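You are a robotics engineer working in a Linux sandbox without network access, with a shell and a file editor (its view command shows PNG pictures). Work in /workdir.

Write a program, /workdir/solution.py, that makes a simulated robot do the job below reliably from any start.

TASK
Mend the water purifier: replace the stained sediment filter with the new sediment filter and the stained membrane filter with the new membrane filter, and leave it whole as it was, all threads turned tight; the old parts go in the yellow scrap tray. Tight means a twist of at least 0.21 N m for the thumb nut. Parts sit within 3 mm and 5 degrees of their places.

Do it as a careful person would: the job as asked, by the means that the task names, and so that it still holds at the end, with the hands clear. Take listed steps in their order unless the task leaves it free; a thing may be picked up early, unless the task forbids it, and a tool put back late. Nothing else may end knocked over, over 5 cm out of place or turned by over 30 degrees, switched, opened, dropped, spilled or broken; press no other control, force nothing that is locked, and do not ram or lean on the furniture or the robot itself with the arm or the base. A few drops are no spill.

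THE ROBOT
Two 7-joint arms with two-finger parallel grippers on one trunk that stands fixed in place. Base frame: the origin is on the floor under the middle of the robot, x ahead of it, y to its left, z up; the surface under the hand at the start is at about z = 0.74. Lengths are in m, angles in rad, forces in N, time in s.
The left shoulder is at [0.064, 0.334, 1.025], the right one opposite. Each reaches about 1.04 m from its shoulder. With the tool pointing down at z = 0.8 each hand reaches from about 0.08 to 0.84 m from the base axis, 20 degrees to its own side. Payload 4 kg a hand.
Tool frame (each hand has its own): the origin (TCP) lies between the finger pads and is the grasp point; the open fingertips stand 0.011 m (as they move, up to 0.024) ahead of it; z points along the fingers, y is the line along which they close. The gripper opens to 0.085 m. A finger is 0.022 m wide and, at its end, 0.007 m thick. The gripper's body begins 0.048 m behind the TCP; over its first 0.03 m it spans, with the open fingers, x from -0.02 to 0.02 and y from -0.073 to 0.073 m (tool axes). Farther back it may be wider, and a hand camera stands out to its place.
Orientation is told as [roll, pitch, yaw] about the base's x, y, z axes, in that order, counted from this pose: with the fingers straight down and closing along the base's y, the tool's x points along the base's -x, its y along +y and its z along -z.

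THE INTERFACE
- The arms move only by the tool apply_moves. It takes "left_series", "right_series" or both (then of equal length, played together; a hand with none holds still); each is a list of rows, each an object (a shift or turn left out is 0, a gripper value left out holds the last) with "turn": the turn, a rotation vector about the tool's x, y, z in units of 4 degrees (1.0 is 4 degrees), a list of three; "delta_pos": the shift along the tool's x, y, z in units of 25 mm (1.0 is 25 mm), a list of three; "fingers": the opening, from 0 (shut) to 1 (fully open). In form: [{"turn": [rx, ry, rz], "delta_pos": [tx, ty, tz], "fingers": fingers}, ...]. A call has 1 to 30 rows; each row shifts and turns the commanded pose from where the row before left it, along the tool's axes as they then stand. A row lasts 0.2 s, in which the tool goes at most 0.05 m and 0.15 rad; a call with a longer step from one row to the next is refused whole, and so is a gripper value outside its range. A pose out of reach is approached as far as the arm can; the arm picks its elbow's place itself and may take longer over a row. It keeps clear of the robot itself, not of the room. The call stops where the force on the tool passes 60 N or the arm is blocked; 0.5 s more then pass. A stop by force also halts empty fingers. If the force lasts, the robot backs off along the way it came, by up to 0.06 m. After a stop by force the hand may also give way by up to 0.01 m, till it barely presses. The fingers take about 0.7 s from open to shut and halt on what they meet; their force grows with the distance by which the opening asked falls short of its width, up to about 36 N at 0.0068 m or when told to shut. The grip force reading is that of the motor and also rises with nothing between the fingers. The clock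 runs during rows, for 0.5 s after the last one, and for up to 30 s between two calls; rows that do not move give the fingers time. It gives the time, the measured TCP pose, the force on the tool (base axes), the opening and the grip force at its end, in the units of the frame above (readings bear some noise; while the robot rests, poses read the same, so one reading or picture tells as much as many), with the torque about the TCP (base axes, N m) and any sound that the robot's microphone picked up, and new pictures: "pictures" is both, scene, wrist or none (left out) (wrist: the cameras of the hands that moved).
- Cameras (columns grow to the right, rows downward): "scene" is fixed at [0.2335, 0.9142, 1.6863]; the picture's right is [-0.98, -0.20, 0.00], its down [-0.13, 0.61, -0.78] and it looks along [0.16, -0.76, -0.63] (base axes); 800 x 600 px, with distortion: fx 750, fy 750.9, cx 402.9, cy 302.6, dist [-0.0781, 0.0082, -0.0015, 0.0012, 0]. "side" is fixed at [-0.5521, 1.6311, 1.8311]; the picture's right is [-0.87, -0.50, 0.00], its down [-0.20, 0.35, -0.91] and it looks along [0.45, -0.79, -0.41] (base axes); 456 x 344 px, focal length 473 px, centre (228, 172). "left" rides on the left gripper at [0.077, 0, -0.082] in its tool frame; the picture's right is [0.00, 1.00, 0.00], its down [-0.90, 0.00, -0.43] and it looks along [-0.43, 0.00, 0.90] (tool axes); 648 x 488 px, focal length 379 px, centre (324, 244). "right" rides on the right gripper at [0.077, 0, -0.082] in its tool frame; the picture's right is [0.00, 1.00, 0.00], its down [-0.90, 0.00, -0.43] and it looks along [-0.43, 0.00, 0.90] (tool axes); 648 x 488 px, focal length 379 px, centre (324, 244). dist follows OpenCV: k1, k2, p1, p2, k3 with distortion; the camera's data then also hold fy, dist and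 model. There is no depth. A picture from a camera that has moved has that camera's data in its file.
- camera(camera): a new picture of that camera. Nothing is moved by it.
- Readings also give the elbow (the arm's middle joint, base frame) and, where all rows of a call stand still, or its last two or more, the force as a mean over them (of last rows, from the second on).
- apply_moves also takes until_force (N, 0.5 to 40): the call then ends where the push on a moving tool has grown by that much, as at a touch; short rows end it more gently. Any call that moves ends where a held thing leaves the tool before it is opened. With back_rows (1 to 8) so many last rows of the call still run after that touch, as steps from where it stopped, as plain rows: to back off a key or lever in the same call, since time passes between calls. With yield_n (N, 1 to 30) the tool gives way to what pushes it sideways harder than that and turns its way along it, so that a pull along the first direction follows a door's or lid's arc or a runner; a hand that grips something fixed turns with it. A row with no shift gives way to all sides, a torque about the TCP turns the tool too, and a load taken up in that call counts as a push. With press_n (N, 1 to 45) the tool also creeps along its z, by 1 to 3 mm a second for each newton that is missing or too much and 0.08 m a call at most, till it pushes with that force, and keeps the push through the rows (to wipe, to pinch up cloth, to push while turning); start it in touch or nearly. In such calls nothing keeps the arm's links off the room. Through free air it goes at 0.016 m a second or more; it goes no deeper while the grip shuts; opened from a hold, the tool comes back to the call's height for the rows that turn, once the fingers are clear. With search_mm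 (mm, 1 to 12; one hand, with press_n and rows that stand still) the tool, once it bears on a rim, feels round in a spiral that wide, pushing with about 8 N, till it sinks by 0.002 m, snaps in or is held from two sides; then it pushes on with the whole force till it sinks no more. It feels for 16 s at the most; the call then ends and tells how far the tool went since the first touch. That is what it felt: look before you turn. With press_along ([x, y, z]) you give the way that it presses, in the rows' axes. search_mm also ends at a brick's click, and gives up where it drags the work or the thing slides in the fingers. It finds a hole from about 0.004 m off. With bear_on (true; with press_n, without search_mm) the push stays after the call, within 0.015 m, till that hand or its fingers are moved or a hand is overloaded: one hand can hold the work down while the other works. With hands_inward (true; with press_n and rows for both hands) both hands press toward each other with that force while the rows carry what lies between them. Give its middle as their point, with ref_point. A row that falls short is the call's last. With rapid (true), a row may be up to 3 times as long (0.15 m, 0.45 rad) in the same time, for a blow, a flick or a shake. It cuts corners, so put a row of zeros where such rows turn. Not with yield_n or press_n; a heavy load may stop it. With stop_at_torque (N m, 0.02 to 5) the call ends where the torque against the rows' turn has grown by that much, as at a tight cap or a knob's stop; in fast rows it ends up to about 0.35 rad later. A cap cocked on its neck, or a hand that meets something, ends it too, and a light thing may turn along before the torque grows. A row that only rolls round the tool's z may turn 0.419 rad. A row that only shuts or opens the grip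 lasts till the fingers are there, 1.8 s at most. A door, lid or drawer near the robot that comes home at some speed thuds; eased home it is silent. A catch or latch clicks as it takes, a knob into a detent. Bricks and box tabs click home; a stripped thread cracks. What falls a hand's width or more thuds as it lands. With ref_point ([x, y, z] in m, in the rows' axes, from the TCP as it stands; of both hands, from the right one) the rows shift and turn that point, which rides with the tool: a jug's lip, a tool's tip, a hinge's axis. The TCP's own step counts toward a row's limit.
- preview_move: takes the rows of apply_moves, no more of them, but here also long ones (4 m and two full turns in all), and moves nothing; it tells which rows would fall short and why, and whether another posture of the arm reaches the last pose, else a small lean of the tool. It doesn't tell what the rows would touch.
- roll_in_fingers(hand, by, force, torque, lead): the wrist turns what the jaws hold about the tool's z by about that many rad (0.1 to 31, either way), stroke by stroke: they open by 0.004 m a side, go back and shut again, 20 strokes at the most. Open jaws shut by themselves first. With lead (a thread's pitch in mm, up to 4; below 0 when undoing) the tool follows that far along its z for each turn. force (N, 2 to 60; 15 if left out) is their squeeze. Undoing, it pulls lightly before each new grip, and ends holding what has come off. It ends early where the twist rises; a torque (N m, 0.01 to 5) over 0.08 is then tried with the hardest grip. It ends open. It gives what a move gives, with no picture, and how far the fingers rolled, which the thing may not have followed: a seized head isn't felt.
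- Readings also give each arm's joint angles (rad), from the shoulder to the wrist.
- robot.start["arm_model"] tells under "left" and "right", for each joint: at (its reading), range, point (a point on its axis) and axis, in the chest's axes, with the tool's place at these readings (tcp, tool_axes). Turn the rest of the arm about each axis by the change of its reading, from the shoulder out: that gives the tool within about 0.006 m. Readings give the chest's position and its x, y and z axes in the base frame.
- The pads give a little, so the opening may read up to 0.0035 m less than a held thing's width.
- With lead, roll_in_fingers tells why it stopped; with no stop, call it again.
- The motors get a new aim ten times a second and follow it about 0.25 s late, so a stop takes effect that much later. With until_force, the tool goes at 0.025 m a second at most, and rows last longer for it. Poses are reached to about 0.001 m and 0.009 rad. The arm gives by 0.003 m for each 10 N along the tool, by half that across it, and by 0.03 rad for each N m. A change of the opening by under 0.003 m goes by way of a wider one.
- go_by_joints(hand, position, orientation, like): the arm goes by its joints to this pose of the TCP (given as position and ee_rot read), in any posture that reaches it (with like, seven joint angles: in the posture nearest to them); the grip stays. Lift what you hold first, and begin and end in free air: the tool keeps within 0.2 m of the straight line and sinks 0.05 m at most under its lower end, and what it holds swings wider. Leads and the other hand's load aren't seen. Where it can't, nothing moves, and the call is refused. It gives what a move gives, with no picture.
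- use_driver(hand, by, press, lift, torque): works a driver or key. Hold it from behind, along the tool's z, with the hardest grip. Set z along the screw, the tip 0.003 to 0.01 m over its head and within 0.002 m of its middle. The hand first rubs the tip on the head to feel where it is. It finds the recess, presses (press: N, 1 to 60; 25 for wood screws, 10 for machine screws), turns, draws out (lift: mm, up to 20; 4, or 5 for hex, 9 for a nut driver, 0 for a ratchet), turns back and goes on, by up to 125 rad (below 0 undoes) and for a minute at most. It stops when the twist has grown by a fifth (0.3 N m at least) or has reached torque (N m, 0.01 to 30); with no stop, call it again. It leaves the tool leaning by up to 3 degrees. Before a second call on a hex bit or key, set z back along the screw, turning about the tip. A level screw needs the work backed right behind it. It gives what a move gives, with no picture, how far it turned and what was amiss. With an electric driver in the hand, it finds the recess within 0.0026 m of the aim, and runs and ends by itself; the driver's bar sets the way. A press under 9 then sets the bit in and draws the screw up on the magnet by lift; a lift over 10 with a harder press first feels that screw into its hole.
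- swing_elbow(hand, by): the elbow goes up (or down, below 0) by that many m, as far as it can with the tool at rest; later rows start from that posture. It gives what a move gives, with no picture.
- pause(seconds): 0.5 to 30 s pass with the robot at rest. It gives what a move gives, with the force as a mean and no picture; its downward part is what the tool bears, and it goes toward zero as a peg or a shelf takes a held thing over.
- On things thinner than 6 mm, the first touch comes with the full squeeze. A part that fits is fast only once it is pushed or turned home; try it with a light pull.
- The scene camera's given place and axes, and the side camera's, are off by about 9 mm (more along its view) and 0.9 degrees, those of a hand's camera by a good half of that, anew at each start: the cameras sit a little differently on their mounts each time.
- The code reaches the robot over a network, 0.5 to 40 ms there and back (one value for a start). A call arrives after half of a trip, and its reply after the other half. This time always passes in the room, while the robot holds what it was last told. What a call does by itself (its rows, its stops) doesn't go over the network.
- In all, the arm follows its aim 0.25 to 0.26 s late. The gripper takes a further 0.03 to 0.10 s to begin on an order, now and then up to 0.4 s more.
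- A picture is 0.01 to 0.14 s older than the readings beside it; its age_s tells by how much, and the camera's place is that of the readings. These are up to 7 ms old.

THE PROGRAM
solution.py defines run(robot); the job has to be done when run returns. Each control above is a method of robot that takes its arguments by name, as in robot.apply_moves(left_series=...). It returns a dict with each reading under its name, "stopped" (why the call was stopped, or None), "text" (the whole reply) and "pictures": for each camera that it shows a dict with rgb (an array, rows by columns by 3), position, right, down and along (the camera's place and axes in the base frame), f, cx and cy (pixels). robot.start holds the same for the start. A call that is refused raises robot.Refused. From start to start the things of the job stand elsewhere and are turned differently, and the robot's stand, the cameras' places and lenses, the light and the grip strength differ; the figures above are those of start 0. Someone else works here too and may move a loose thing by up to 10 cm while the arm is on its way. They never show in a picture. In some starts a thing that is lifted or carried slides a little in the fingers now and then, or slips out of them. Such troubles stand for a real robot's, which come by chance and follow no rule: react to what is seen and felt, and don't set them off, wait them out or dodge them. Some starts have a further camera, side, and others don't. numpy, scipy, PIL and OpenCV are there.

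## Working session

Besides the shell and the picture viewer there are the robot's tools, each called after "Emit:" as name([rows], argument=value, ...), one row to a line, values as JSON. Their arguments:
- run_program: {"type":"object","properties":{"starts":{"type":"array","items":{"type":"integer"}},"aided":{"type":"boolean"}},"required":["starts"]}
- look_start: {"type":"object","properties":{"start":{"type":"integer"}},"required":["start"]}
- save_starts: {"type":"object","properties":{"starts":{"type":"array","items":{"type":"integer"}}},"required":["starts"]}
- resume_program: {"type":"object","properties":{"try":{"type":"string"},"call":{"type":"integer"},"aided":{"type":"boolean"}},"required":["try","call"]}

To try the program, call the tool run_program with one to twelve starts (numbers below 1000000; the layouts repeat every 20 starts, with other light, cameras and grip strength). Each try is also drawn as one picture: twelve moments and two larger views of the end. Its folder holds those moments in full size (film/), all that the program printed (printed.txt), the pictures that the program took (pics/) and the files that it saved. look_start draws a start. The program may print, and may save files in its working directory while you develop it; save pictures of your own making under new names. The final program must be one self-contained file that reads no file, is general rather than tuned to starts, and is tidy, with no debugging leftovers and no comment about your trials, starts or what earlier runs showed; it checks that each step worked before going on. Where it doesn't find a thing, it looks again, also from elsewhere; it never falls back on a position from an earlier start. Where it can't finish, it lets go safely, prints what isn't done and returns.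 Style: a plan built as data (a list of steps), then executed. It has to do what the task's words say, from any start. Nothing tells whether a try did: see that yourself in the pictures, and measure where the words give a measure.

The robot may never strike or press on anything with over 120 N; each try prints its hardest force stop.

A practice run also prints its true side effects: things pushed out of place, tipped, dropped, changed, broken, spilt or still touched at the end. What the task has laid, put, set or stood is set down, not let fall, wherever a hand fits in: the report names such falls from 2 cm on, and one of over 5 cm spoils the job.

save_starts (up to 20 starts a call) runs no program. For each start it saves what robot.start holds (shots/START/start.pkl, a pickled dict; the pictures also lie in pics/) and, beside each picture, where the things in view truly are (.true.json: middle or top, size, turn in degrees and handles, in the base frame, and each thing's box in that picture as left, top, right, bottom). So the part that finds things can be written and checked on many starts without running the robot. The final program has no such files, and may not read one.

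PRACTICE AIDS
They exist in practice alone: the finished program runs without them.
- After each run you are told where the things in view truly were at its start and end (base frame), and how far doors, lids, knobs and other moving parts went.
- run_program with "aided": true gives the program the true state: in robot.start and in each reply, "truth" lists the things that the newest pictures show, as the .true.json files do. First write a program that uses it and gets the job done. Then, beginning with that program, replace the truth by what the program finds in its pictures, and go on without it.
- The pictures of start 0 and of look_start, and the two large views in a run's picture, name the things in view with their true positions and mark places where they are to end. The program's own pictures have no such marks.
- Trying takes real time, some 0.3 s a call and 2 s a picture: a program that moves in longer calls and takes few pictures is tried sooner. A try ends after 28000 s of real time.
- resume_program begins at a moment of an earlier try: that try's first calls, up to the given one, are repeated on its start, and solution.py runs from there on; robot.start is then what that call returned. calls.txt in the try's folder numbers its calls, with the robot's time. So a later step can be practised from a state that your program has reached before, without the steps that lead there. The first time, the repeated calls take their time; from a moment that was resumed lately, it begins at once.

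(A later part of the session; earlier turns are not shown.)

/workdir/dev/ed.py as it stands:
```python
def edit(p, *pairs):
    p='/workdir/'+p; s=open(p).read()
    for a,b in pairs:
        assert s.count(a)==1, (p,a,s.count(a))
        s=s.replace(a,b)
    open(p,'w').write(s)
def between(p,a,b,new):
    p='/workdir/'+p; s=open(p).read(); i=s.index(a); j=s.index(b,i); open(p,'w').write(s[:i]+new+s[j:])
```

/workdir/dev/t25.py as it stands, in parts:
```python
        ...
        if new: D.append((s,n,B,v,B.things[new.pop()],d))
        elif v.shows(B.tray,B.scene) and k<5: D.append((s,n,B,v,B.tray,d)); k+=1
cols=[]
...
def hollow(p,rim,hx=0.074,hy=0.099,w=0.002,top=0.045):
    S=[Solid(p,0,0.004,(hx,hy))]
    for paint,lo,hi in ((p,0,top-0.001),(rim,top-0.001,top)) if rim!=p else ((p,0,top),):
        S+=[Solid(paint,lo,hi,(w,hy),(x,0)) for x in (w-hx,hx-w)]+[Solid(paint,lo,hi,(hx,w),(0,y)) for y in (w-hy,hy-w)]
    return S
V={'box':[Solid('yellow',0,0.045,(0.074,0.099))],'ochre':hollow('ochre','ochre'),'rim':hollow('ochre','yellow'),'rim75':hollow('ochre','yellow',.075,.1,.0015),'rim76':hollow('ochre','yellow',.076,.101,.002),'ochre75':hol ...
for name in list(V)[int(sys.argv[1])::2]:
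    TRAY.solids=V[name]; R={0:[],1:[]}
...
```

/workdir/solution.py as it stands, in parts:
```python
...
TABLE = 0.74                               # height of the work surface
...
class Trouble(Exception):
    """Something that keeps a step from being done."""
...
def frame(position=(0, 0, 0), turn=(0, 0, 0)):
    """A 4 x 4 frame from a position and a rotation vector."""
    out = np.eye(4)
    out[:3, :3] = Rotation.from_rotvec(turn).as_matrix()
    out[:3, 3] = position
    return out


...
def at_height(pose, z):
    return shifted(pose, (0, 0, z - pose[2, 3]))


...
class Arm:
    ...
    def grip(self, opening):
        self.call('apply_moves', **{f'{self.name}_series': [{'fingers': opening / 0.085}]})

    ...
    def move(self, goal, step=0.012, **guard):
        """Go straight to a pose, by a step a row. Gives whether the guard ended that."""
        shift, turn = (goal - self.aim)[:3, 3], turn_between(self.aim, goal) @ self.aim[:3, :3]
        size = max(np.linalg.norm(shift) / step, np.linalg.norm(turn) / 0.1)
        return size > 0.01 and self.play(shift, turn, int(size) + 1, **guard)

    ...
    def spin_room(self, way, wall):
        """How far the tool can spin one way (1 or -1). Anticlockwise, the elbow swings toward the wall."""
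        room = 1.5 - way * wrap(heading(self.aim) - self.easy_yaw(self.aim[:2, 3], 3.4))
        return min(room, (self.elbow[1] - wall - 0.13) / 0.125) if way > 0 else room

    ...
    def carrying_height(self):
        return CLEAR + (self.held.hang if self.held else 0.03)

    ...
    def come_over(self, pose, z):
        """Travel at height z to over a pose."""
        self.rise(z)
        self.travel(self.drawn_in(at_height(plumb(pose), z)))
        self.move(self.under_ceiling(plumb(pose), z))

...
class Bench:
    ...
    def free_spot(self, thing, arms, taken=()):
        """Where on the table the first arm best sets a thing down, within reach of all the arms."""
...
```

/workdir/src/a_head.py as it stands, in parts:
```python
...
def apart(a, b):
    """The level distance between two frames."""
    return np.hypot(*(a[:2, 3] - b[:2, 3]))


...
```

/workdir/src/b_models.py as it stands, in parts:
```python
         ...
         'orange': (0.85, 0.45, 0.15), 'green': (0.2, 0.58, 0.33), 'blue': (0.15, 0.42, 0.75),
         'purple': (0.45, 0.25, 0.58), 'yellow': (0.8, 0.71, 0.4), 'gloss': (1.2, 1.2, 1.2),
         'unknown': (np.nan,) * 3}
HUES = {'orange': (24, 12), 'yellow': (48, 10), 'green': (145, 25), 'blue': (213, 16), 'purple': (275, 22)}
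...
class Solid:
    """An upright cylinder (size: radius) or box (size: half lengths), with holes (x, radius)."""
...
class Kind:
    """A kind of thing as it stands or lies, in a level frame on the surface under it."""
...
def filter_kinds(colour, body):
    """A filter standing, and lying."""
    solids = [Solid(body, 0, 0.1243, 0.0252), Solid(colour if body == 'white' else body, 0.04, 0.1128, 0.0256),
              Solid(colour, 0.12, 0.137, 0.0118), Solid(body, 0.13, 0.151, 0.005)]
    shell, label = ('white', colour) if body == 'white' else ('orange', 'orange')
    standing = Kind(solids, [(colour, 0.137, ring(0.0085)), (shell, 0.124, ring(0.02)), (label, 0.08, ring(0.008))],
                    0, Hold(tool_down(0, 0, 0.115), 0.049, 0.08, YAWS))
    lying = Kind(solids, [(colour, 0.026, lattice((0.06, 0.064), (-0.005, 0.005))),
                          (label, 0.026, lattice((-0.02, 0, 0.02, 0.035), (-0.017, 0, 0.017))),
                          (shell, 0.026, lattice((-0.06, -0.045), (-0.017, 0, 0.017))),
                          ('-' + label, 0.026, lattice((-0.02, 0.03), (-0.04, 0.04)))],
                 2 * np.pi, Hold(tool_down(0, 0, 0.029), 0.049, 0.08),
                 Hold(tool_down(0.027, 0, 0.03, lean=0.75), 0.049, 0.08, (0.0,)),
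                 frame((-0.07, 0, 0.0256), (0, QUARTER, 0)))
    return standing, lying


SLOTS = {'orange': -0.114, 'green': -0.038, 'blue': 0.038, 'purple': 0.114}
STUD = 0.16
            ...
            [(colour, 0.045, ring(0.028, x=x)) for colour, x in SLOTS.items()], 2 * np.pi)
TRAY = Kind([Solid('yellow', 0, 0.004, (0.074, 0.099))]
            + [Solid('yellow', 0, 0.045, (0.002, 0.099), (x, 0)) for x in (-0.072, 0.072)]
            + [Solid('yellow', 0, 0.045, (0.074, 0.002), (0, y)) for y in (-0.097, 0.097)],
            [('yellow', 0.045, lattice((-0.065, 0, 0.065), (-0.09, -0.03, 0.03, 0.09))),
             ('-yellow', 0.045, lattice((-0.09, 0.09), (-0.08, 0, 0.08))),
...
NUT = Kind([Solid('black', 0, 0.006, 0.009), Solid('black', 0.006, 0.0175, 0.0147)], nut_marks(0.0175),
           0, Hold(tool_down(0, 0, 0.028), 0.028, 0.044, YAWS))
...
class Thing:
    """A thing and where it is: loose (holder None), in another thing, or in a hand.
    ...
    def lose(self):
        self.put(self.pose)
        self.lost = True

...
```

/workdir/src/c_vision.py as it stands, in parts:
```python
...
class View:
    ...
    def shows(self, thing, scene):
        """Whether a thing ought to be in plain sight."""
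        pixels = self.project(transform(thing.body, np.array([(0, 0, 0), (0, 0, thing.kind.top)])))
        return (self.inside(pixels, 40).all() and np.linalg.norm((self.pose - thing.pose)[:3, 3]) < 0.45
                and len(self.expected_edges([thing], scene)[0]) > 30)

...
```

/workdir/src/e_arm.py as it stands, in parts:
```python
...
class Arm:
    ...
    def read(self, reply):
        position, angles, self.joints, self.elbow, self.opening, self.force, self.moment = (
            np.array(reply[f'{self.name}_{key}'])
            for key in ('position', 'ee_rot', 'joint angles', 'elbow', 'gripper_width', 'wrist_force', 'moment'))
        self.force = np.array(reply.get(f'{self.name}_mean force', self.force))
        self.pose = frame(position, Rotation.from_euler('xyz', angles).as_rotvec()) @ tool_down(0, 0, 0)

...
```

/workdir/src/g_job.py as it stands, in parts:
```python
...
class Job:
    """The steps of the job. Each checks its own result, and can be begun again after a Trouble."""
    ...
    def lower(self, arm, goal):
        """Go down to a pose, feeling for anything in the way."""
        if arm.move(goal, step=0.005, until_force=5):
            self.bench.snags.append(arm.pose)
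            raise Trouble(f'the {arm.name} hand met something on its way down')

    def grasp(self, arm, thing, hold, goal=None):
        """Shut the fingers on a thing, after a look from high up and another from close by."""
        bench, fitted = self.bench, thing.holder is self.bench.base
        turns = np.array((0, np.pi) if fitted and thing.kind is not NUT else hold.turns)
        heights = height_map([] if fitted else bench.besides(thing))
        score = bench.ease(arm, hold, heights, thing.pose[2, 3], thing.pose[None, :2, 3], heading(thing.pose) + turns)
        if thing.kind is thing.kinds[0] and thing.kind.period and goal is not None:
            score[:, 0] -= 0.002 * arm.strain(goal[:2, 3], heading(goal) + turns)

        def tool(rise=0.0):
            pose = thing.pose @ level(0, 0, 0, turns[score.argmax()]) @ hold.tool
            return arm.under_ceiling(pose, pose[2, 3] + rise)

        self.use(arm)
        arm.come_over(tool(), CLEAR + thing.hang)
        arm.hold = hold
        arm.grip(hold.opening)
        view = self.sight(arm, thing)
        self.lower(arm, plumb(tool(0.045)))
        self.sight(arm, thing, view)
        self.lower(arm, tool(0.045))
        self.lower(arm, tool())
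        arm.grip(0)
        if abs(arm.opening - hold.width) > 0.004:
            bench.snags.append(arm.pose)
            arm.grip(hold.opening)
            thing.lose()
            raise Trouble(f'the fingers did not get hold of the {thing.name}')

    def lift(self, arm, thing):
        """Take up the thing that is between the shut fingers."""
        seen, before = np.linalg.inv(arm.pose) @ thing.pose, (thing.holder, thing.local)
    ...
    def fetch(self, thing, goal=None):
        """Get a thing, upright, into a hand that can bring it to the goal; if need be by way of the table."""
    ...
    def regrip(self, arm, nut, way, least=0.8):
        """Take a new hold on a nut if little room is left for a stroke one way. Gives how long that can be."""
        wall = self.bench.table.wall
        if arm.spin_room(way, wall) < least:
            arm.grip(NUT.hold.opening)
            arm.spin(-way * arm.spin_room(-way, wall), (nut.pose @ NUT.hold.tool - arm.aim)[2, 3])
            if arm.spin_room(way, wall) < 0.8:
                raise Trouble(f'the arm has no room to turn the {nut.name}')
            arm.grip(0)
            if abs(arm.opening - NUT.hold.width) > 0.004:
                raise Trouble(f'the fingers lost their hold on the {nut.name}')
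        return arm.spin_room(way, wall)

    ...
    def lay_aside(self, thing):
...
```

View /workdir/pics/m1.png

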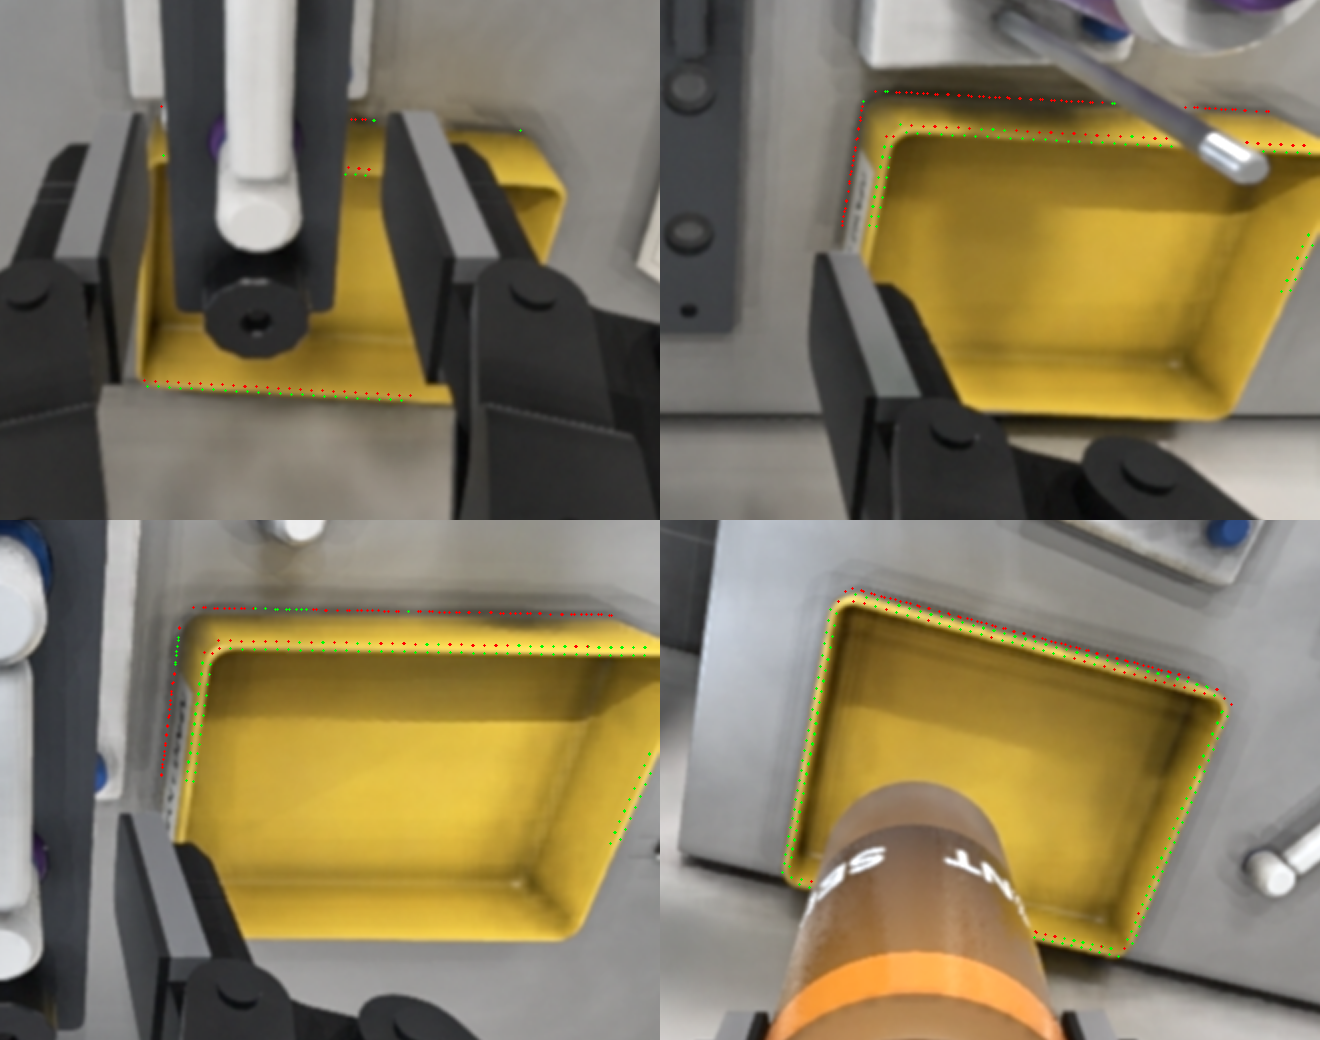

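```bash
cd /workdir && python3 - <<'E'
s=open('dev/t25.py').read()
a=s.index("V={"); b=s.index("for name in list(V)")
s=s[:a]+'''def walls(paint,lo,hi,hx,hy,w=0.0015):
    return [Solid(paint,lo,hi,(w,hy),(x,0)) for x in (w-hx,hx-w)]+[Solid(paint,lo,hi,(hx,w),(0,y)) for y in (w-hy,hy-w)]
def tray(wall,ins,top=0.045,o=0.0,w=0.0015): return [Solid('ochre',0,0.004,(0.075-ins,0.1-ins))]+walls(wall,0,top-0.001,0.075-ins,0.1-ins)+walls('yellow',top-0.001,top,0.075+o,0.1+o,w)
V={'o3':tray('ochre',.003),'u3':tray('unknown',.003),'y3':tray('yellow',.003),'u1':tray('unknown',.001),'o3w':tray('ochre',.003,w=.002),'u3w':tray('unknown',.003,w=.002),'o25t':tray('ochre',.0025,top=.046),'y3t':tray('yellow',.003,top=0.044)}
'''+s[b:]
open('dev/t25.py','w').write(s)
E
(OMP_NUM_THREADS=1 python3 dev/t25.py 0 > /tmp/a.txt 2>&1 &  OMP_NUM_THREADS=1 python3 dev/t25.py 1 > /tmp/b.txt 2>&1; wait); grep -h filter /tmp/a.txt /tmp/b.txt
```

```text
o3 | filter n21 sup 0.62 0.68 0.82 err 0.9 2.0 | tray n50 sup 0.23 0.29 0.41 err 0.9 5.1
y3 | filter n21 sup 0.51 0.58 0.74 err 0.9 2.0 | tray n50 sup 0.10 0.27 0.47 err 2.8 9.6
o3w | filter n21 sup 0.62 0.68 0.82 err 0.9 2.0 | tray n50 sup 0.10 0.26 0.36 err 1.4 5.5
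o25t | filter n21 sup 0.62 0.68 0.82 err 0.9 2.0 | tray n50 sup 0.23 0.32 0.44 err 1.1 4.6
u3 | filter n21 sup 0.62 0.68 0.82 err 0.9 2.0 | tray n50 sup 0.00 0.00 0.37 err 0.7 4.9
u1 | filter n21 sup 0.62 0.68 0.82 err 0.9 2.0 | tray n50 sup 0.00 0.00 0.47 err 0.4 3.0
u3w | filter n21 sup 0.62 0.68 0.82 err 0.9 2.0 | tray n50 sup 0.00 0.00 0.38 err 0.7 4.9
y3t | filter n21 sup 0.51 0.58 0.74 err 0.9 2.0 | tray n50 sup 0.15 0.25 0.47 err 2.2 9.5
```

```bash
cd /workdir && python3 - <<'E'
s=open('dev/t25.py').read()
s=s.replace("elif v.shows(B.tray,B.scene) and k<5:","elif v.arm.held and 'stained' in v.arm.held.name and apart(d['tool'],T)<0.08:")
a=s.index("V={"); b=s.index("for name in list(V)")
s=s[:a]+'''def t2(lo,top=0.045,o=0.0,w=0.0015): return [Solid('ochre',0,0.004,(0.072,0.097))]+walls('ochre',0,top-0.0005,0.075+o-2*w+.001,0.1+o-2*w+.001,0.0005)+walls('yellow',lo,top,0.075+o,0.1+o,w)
V={'box':[Solid('yellow',0,0.045,(0.074,0.099))],'rim75':hollow('ochre','yellow',.075,.1,.0015),'u1':tray('unknown',.001),'t0':t2(0),'t15':t2(0.015),'t0o':t2(0,o=-0.001),'rim74':hollow('ochre','yellow',.0745,.0995,.0015),'o1':tray('ochre',.001)}
'''+s[b:]
open('dev/t25.py','w').write(s)
E
(OMP_NUM_THREADS=1 python3 dev/t25.py 0 > /tmp/a.txt 2>&1 &  OMP_NUM_THREADS=1 python3 dev/t25.py 1 > /tmp/b.txt 2>&1; wait); grep -h filter /tmp/a.txt /tmp/b.txt
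```

```text
box | filter n21 sup 0.34 0.39 0.56 err 0.8 1.7 | tray n22 sup 0.44 0.48 0.65 err 1.3 2.5
u1 | filter n21 sup 0.62 0.68 0.82 err 0.9 2.0 | tray n22 sup 0.59 0.77 0.94 err 0.6 1.6
t15 | filter n21 sup 0.62 0.68 0.82 err 0.9 2.0 | tray n22 sup 0.73 0.76 0.89 err 0.6 1.9
rim74 | filter n21 sup 0.62 0.68 0.82 err 0.9 2.0 | tray n22 sup 0.39 0.49 0.72 err 1.4 2.6
rim75 | filter n21 sup 0.62 0.68 0.82 err 0.9 2.0 | tray n22 sup 0.53 0.61 0.86 err 0.8 1.9
t0 | filter n21 sup 0.62 0.68 0.82 err 0.9 2.0 | tray n22 sup 0.73 0.76 0.90 err 0.6 1.9
t0o | filter n21 sup 0.62 0.68 0.82 err 0.9 2.0 | tray n22 sup 0.45 0.60 0.75 err 1.5 3.1
o1 | filter n21 sup 0.62 0.68 0.82 err 0.9 2.0 | tray n22 sup 0.68 0.70 0.88 err 0.6 1.9
```

```bash
cd /workdir && cat > /tmp/e5.py <<'E'
exec(open('/workdir/dev/ed.py').read())
edit('src/b_models.py',
("'gloss': (1.2, 1.2, 1.2),\n         'unknown': (np.nan,) * 3}","'ochre': (0.46, 0.34, 0.1),\n         'gloss': (1.2, 1.2, 1.2), 'unknown': (np.nan,) * 3}"),
("Solid(body, 0.13, 0.151, 0.005)","Solid(body, 0.13, 0.152, 0.005)"),
('''TRAY = Kind([Solid('yellow', 0, 0.004, (0.074, 0.099))]
            + [Solid('yellow', 0, 0.045, (0.002, 0.099), (x, 0)) for x in (-0.072, 0.072)]
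            + [Solid('yellow', 0, 0.045, (0.074, 0.002), (0, y)) for y in (-0.097, 0.097)],
''','''TRAY = Kind([Solid('ochre', 0, 0.004, (0.072, 0.097)), *walls('ochre', 0.0445, 0.073, 0.098, 0.001),
             *walls('yellow', 0.045, 0.075, 0.1, 0.003)],
'''),
("SLOTS = {",'''def walls(paint, top, x, y, thickness):
    half = thickness / 2
    return [wall for side in (-1, 1) for wall in (Solid(paint, 0, top, (half, y), (side * (x - half), 0)),
                                                  Solid(paint, 0, top, (x, half), (0, side * (y - half))))]


SLOTS = {'''))
edit('src/g_job.py',
('''            if arm.spin_room(way, wall) < 0.8:
                raise Trouble(f'the arm has no room to turn the {nut.name}')
            arm.grip(0)
            if abs(arm.opening - NUT.hold.width) > 0.004:
                raise Trouble(f'the fingers lost their hold on the {nut.name}')
''','''            if arm.spin_room(way, wall) < least:
                self.grasp(arm, nut, NUT.hold)      # comes anew, with the elbow away from the wall
            else:
                self.shut(arm, nut)
'''),
('''        self.lower(arm, tool())
        arm.grip(0)
        if abs(arm.opening - hold.width) > 0.004:
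            bench.snags.append(arm.pose)
            arm.grip(hold.opening)
            thing.lose()
''','''        self.lower(arm, tool())
        self.shut(arm, thing)

    def shut(self, arm, thing):
        arm.grip(0)
        if abs(arm.opening - arm.hold.width) > 0.004:
            self.bench.snags.append(arm.pose)
            arm.grip(arm.hold.opening)
            thing.lose()
'''))
E
python3 /tmp/e5.py; cat > dev/x5.py <<'E'
_done = set()
def drop(self, thing, key, height, tilt):
    if key in _done: return self.lay_aside(thing)
    arm = self.fetch(thing); kind = thing.kind
    big = Thing(thing.name, [replace(kind, solids=[Solid('white', 0, 0.1, 0.05)])])
    try: spot = self.bench.free_spot(big, [arm])
    except Trouble: spot = self.bench.free_spot(thing, [arm])
    tool = spot @ np.linalg.inv(thing.local); arm.come_over(tool, arm.carrying_height())
    arm.move(arm.aim @ frame(turn=tilt)); arm.move(at_height(arm.aim, TABLE + thing.hang + height))
    _done.add(key); arm.held = None; thing.lose(); arm.grip(0.085)
    raise Trouble('dropped on purpose')
E
cat > dev/x6.py <<'E'
PLAN = [(Job.survey,), (drop, 'new sediment filter', 1, 0.02, (0, 0.5, 0)), (drop, 'first pipe', 2, 0.08, (0.8, 0, 0)),
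        (Job.unscrew, 'first nut'), (drop, 'first nut', 3, 0.15, (0, 0.9, 0)), (Job.withdraw,)]
E
dev/build.sh dev; cat dev/x5.py dev/x6.py >> solution.py
```

```text
1572 solution.py
```

Emit:
run_program(starts=[22,28,33], aided=true)

```text
start 22: the program ran to its end; ended at 183 s after 79 calls; force stops 0; side effects: none; picture: runs/024_start22/film.png
truly, at the start (base frame, m): purifier base middle [0.42, -0.061, 0.829], turned -86.0 degrees; sediment filter middle [0.584, -0.053, 0.816], turned -85.0 degrees; carbon filter middle [0.417, -0.023, 0.846], turned -86.0 degrees; membrane filter middle [0.607, 0.123, 0.816], turned -86.0 degrees; polishing filter middle [0.429, -0.175, 0.846], turned -86.0 degrees; clamp plate middle [0.42, -0.061, 0.912], turned -86.0 degrees; link pipe middle [0.414, 0.014, 0.923], turned -86.0 degrees; link pipe middle [0.426, -0.137, 0.923], turned -86.0 degrees; thumb nut middle [0.407, 0.098, 0.914], turned -86.0 degrees; thumb nut middle [0.432, -0.221, 0.914], turned -86.0 degrees; stained sediment filter middle [0.411, 0.052, 0.846], turned -86.0 degrees; stained membrane filter middle [0.423, -0.099, 0.846], turned -86.0 degrees; scrap top [0.434, -0.374, 0.744], turned -99.0 degrees; yellow scrap tray middle [0.434, -0.374, 0.762], turned -99.0 degrees; yellow spark button middle [0.38, 0.295, 0.753], turned -90.0 degrees; blue lock grip middle [0.475, 0.29, 0.752], turned -90.0 degrees
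truly, at the end (base frame, m): purifier base middle [0.42, -0.061, 0.829], turned -86.0 degrees; sediment filter middle [0.54, 0.038, 0.816], turned -115.0 degrees; carbon filter middle [0.417, -0.023, 0.846], turned -86.0 degrees; membrane filter middle [0.607, 0.123, 0.816], turned -86.0 degrees; polishing filter middle [0.429, -0.175, 0.846], turned -86.0 degrees; clamp plate middle [0.42, -0.061, 0.912], turned -86.0 degrees; link pipe middle [0.414, 0.014, 0.923], turned -86.0 degrees; link pipe middle [0.426, -0.137, 0.923], turned -86.0 degrees; thumb nut middle [0.407, 0.098, 0.914], turned -86.0 degrees; thumb nut middle [0.432, -0.221, 0.914], turned -86.0 degrees; stained sediment filter middle [0.411, 0.052, 0.846], turned -86.0 degrees; stained membrane filter middle [0.423, -0.099, 0.846], turned -86.0 degrees; scrap top [0.434, -0.374, 0.744], turned -99.0 degrees; orange gas can middle [0.46, 0.425, 0.805], turned -90.0 degrees; green battery middle [0.405, 0.36, 0.765], turned -90.0 degrees; gas knob middle [0.365, 0.425, 0.749], turned -20.0 degrees
122 drop: stopped in row 6 (right hand): the arm was blocked; the commanded pose is now the measured one
126 drop: stopped in row 6 (right hand): the arm was blocked; the commanded pose is now the measured one
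130 drop: stopped in row 6 (right hand): the arm was blocked (forearm on something outside); the commanded pose is now the measured one
135 drop: stopped in row 6 (right hand): the arm was blocked (forearm on something outside); the commanded pose is now the measured one
139 drop: stopped in row 6 (right hand): the arm was blocked; the commanded pose is now the measured one
144 drop: stopped in row 6 (right hand): the arm was blocked (forearm on something outside); the commanded pose is now the measured one
149 drop: stopped in row 6 (right hand): the arm was blocked; the commanded pose is now the measured one
153 drop: stopped in row 6 (right hand): the arm was blocked (forearm on something outside); the commanded pose is now the measured one
183 Not done: drop new sediment filter 1 0.02 (0, 0.5, 0); drop first pipe 2 0.08 (0.8, 0, 0); unscrew first nut; drop first nut 3 0.15 (0, 0.9, 0); withdraw

start 28: the program ran to its end; ended at 802 s after 260 calls; force stops 0; side effects: none; picture: runs/024_start28/film.png
truly, at the start (base frame, m): purifier base middle [0.432, -0.001, 0.829], turned -87.0 degrees; sediment filter middle [0.273, 0.015, 0.816], turned 71.0 degrees; carbon filter middle [0.429, 0.037, 0.846], turned -87.0 degrees; membrane filter middle [0.598, -0.089, 0.816], turned 170.0 degrees; polishing filter middle [0.438, -0.115, 0.846], turned -87.0 degrees; clamp plate middle [0.432, -0.001, 0.912], turned -87.0 degrees; link pipe middle [0.427, 0.075, 0.923], turned -87.0 degrees; link pipe middle [0.436, -0.077, 0.923], turned -87.0 degrees; thumb nut middle [0.422, 0.159, 0.914], turned -87.0 degrees; thumb nut middle [0.441, -0.161, 0.914], turned -87.0 degrees; stained sediment filter middle [0.425, 0.113, 0.846], turned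 -87.0 degrees; stained membrane filter middle [0.434, -0.039, 0.846], turned -87.0 degrees; scrap top [0.48, -0.36, 0.744], turned -100.0 degrees; blue lock grip middle [0.425, 0.29, 0.752], turned -90.0 degrees; yellow spark button middle [0.33, 0.295, 0.753], turned -90.0 degrees; black can cover middle [0.55, 0.305, 0.762], turned -90.0 degrees
truly, at the end (base frame, m): purifier base middle [0.432, -0.001, 0.829], turned -87.0 degrees; sediment filter middle [0.604, 0.057, 0.766], turned 149.0 degrees; carbon filter middle [0.429, 0.037, 0.846], turned -87.0 degrees; membrane filter middle [0.599, -0.096, 0.816], turned 159.0 degrees; polishing filter middle [0.438, -0.115, 0.846], turned -87.0 degrees; clamp plate middle [0.432, -0.001, 0.912], turned -87.0 degrees; link pipe middle [0.427, 0.075, 0.923], turned -87.0 degrees; link pipe middle [0.436, -0.077, 0.923], turned -87.0 degrees; thumb nut middle [0.422, 0.159, 0.914], turned -87.0 degrees; thumb nut middle [0.441, -0.161, 0.914], turned -87.0 degrees; stained sediment filter middle [0.425, 0.113, 0.846], turned -87.0 degrees; stained membrane filter middle [0.434, -0.039, 0.846], turned -87.0 degrees; scrap top [0.48, -0.36, 0.744], turned -100.0 degrees; orange gas can middle [0.41, 0.425, 0.805], turned -90.0 degrees; green battery middle [0.355, 0.36, 0.765], turned -90.0 degrees; pot support middle [0.333, 0.535, 0.764], turned 0.0 degrees
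125 drop: dropped on purpose
312 drop: the new sediment filter is not where it was
401 drop: the new sediment filter is not where it was
481 drop: the new sediment filter is not where it was
562 drop: the new sediment filter is not where it was
644 drop: the new sediment filter is not where it was
718 drop: the new sediment filter is not where it was
792 drop: the new sediment filter is not where it was
802 Not done: drop new sediment filter 1 0.02 (0, 0.5, 0); drop first pipe 2 0.08 (0.8, 0, 0); unscrew first nut; drop first nut 3 0.15 (0, 0.9, 0); withdraw

start 33: the program ran to its end; ended at 669 s after 224 calls; force stops 0; side effects: none; picture: runs/024_start33/film.png
truly, at the start (base frame, m): purifier base middle [0.506, -0.091, 0.829], turned -88.0 degrees; sediment filter middle [0.469, 0.184, 0.816], turned 13.0 degrees; carbon filter middle [0.505, -0.053, 0.846], turned -88.0 degrees; membrane filter middle [0.337, -0.007, 0.816], turned -155.0 degrees; polishing filter middle [0.509, -0.205, 0.846], turned -88.0 degrees; clamp plate middle [0.506, -0.091, 0.912], turned -88.0 degrees; link pipe middle [0.504, -0.015, 0.923], turned -88.0 degrees; link pipe middle [0.508, -0.167, 0.923], turned -88.0 degrees; thumb nut middle [0.502, 0.069, 0.914], turned -88.0 degrees; thumb nut middle [0.511, -0.251, 0.914], turned -88.0 degrees; stained sediment filter middle [0.503, 0.023, 0.846], turned -88.0 degrees; stained membrane filter middle [0.507, -0.129, 0.846], turned -88.0 degrees; scrap top [0.559, -0.372, 0.744], turned -93.0 degrees; yellow scrap tray middle [0.559, -0.372, 0.762], turned -93.0 degrees
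truly, at the end (base frame, m): purifier base middle [0.506, -0.091, 0.829], turned -88.0 degrees; sediment filter middle [0.647, 0.166, 0.766], turned 1.0 degrees; carbon filter middle [0.505, -0.053, 0.846], turned -88.0 degrees; membrane filter middle [0.337, -0.007, 0.816], turned -155.0 degrees; polishing filter middle [0.509, -0.205, 0.846], turned -88.0 degrees; clamp plate middle [0.506, -0.091, 0.912], turned -88.0 degrees; link pipe middle [0.504, -0.015, 0.923], turned -88.0 degrees; link pipe middle [0.508, -0.167, 0.923], turned -88.0 degrees; thumb nut middle [0.502, 0.069, 0.914], turned -88.0 degrees; thumb nut middle [0.511, -0.251, 0.914], turned -88.0 degrees; stained sediment filter middle [0.503, 0.023, 0.846], turned -88.0 degrees; stained membrane filter middle [0.507, -0.129, 0.846], turned -88.0 degrees; scrap top [0.559, -0.372, 0.744], turned -93.0 degrees; orange gas can middle [0.41, 0.425, 0.805], turned -90.0 degrees; green battery middle [0.355, 0.36, 0.765], turned -90.0 degrees; yellow spark button middle [0.33, 0.295, 0.753], turned -90.0 degrees
162 drop: dropped on purpose
256 drop: the new sediment filter is not where it was
317 drop: the new sediment filter is not where it was
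380 drop: the new sediment filter is not where it was
440 drop: the new sediment filter is not where it was
495 drop: the new sediment filter is not where it was
608 drop: the new sediment filter is not where it was
659 drop: the new sediment filter is not where it was
669 Not done: drop new sediment filter 1 0.02 (0, 0.5, 0); drop first pipe 2 0.08 (0.8, 0, 0); unscrew first nut; drop first nut 3 0.15 (0, 0.9, 0); withdraw
```

```bash
cd /workdir; ls; ls src dev runs | head -150; wc -l src/*
```

```text
dev
pics
runs
shots
solution.py
src
src_v014
src_v022
start0
dev:
base.py
bench0.pkl
bench1.pkl
bench10.pkl
bench11.pkl
bench12.pkl
bench13.pkl
bench14.pkl
bench15.pkl
bench16.pkl
bench17.pkl
bench18.pkl
bench19.pkl
bench2.pkl
bench3.pkl
bench4.pkl
bench5.pkl
bench6.pkl
bench7.pkl
bench8.pkl
bench9.pkl
build.sh
e1.py
e10.py
e12.py
e13.py
e2.py
e3.py
e4.py
e5.py
e6.py
e7.py
e8.py
e9.py
ed.py
elb.py
kin.py
l.sh
last.sh
lay.py
mont.py
mount0.pkl
mount1.pkl
mount10.pkl
mount11.pkl
mount12.pkl
mount13.pkl
mount14.pkl
mount15.pkl
mount16.pkl
mount17.pkl
mount18.pkl
mount19.pkl
mount2.pkl
mount3.pkl
mount4.pkl
mount5.pkl
mount6.pkl
mount7.pkl
mount8.pkl
mount9.pkl
pipes.pkl
show.py
t1.py
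t10.py
t11.py
t12.py
t13.py
t14.py
t15.py
t16.py
t17.py
t18.py
t19.py
t2.py
t20.py
t21.py
t22.py
t23.py
t24.py
t25.py
t26.py
t3.py
t4.py
t5.py
t6.py
t7.py
t8.py
t9.py
vr.py
vt.py
wrap.py
x1.py
x2.py
x3.py
x4.py
x5.py
x6.py

runs:
002_start0
003_start0
004_start0
005_start0
006_start0
007_start0
008_start0
009_start12
010_start0
011_start0
012_start0
012_start1
012_start2
012_start3
012_start4
012_start5
012_start6
012_start7
012_start8
012_start9
013_start10
013_start11
013_start12
013_start13
013_start14
013_start15
013_start16
013_start17
013_start18
013_start19
014_start0
014_start3
014_start6
015_start0
016_start0
017_start0
018_start20
019_start3
020_start3
021_start6
022_start21
022_start22
022_start24
022_start25
022_start27
022_start28
022_start29
022_start30
022_start31
   90 src/a_head.py
  237 src/b_models.py
  164 src/c_vision.py
  120 src/d_find.py
  222 src/e_arm.py
  183 src/f_bench.py
  461 src/g_job.py
 1477 total
```

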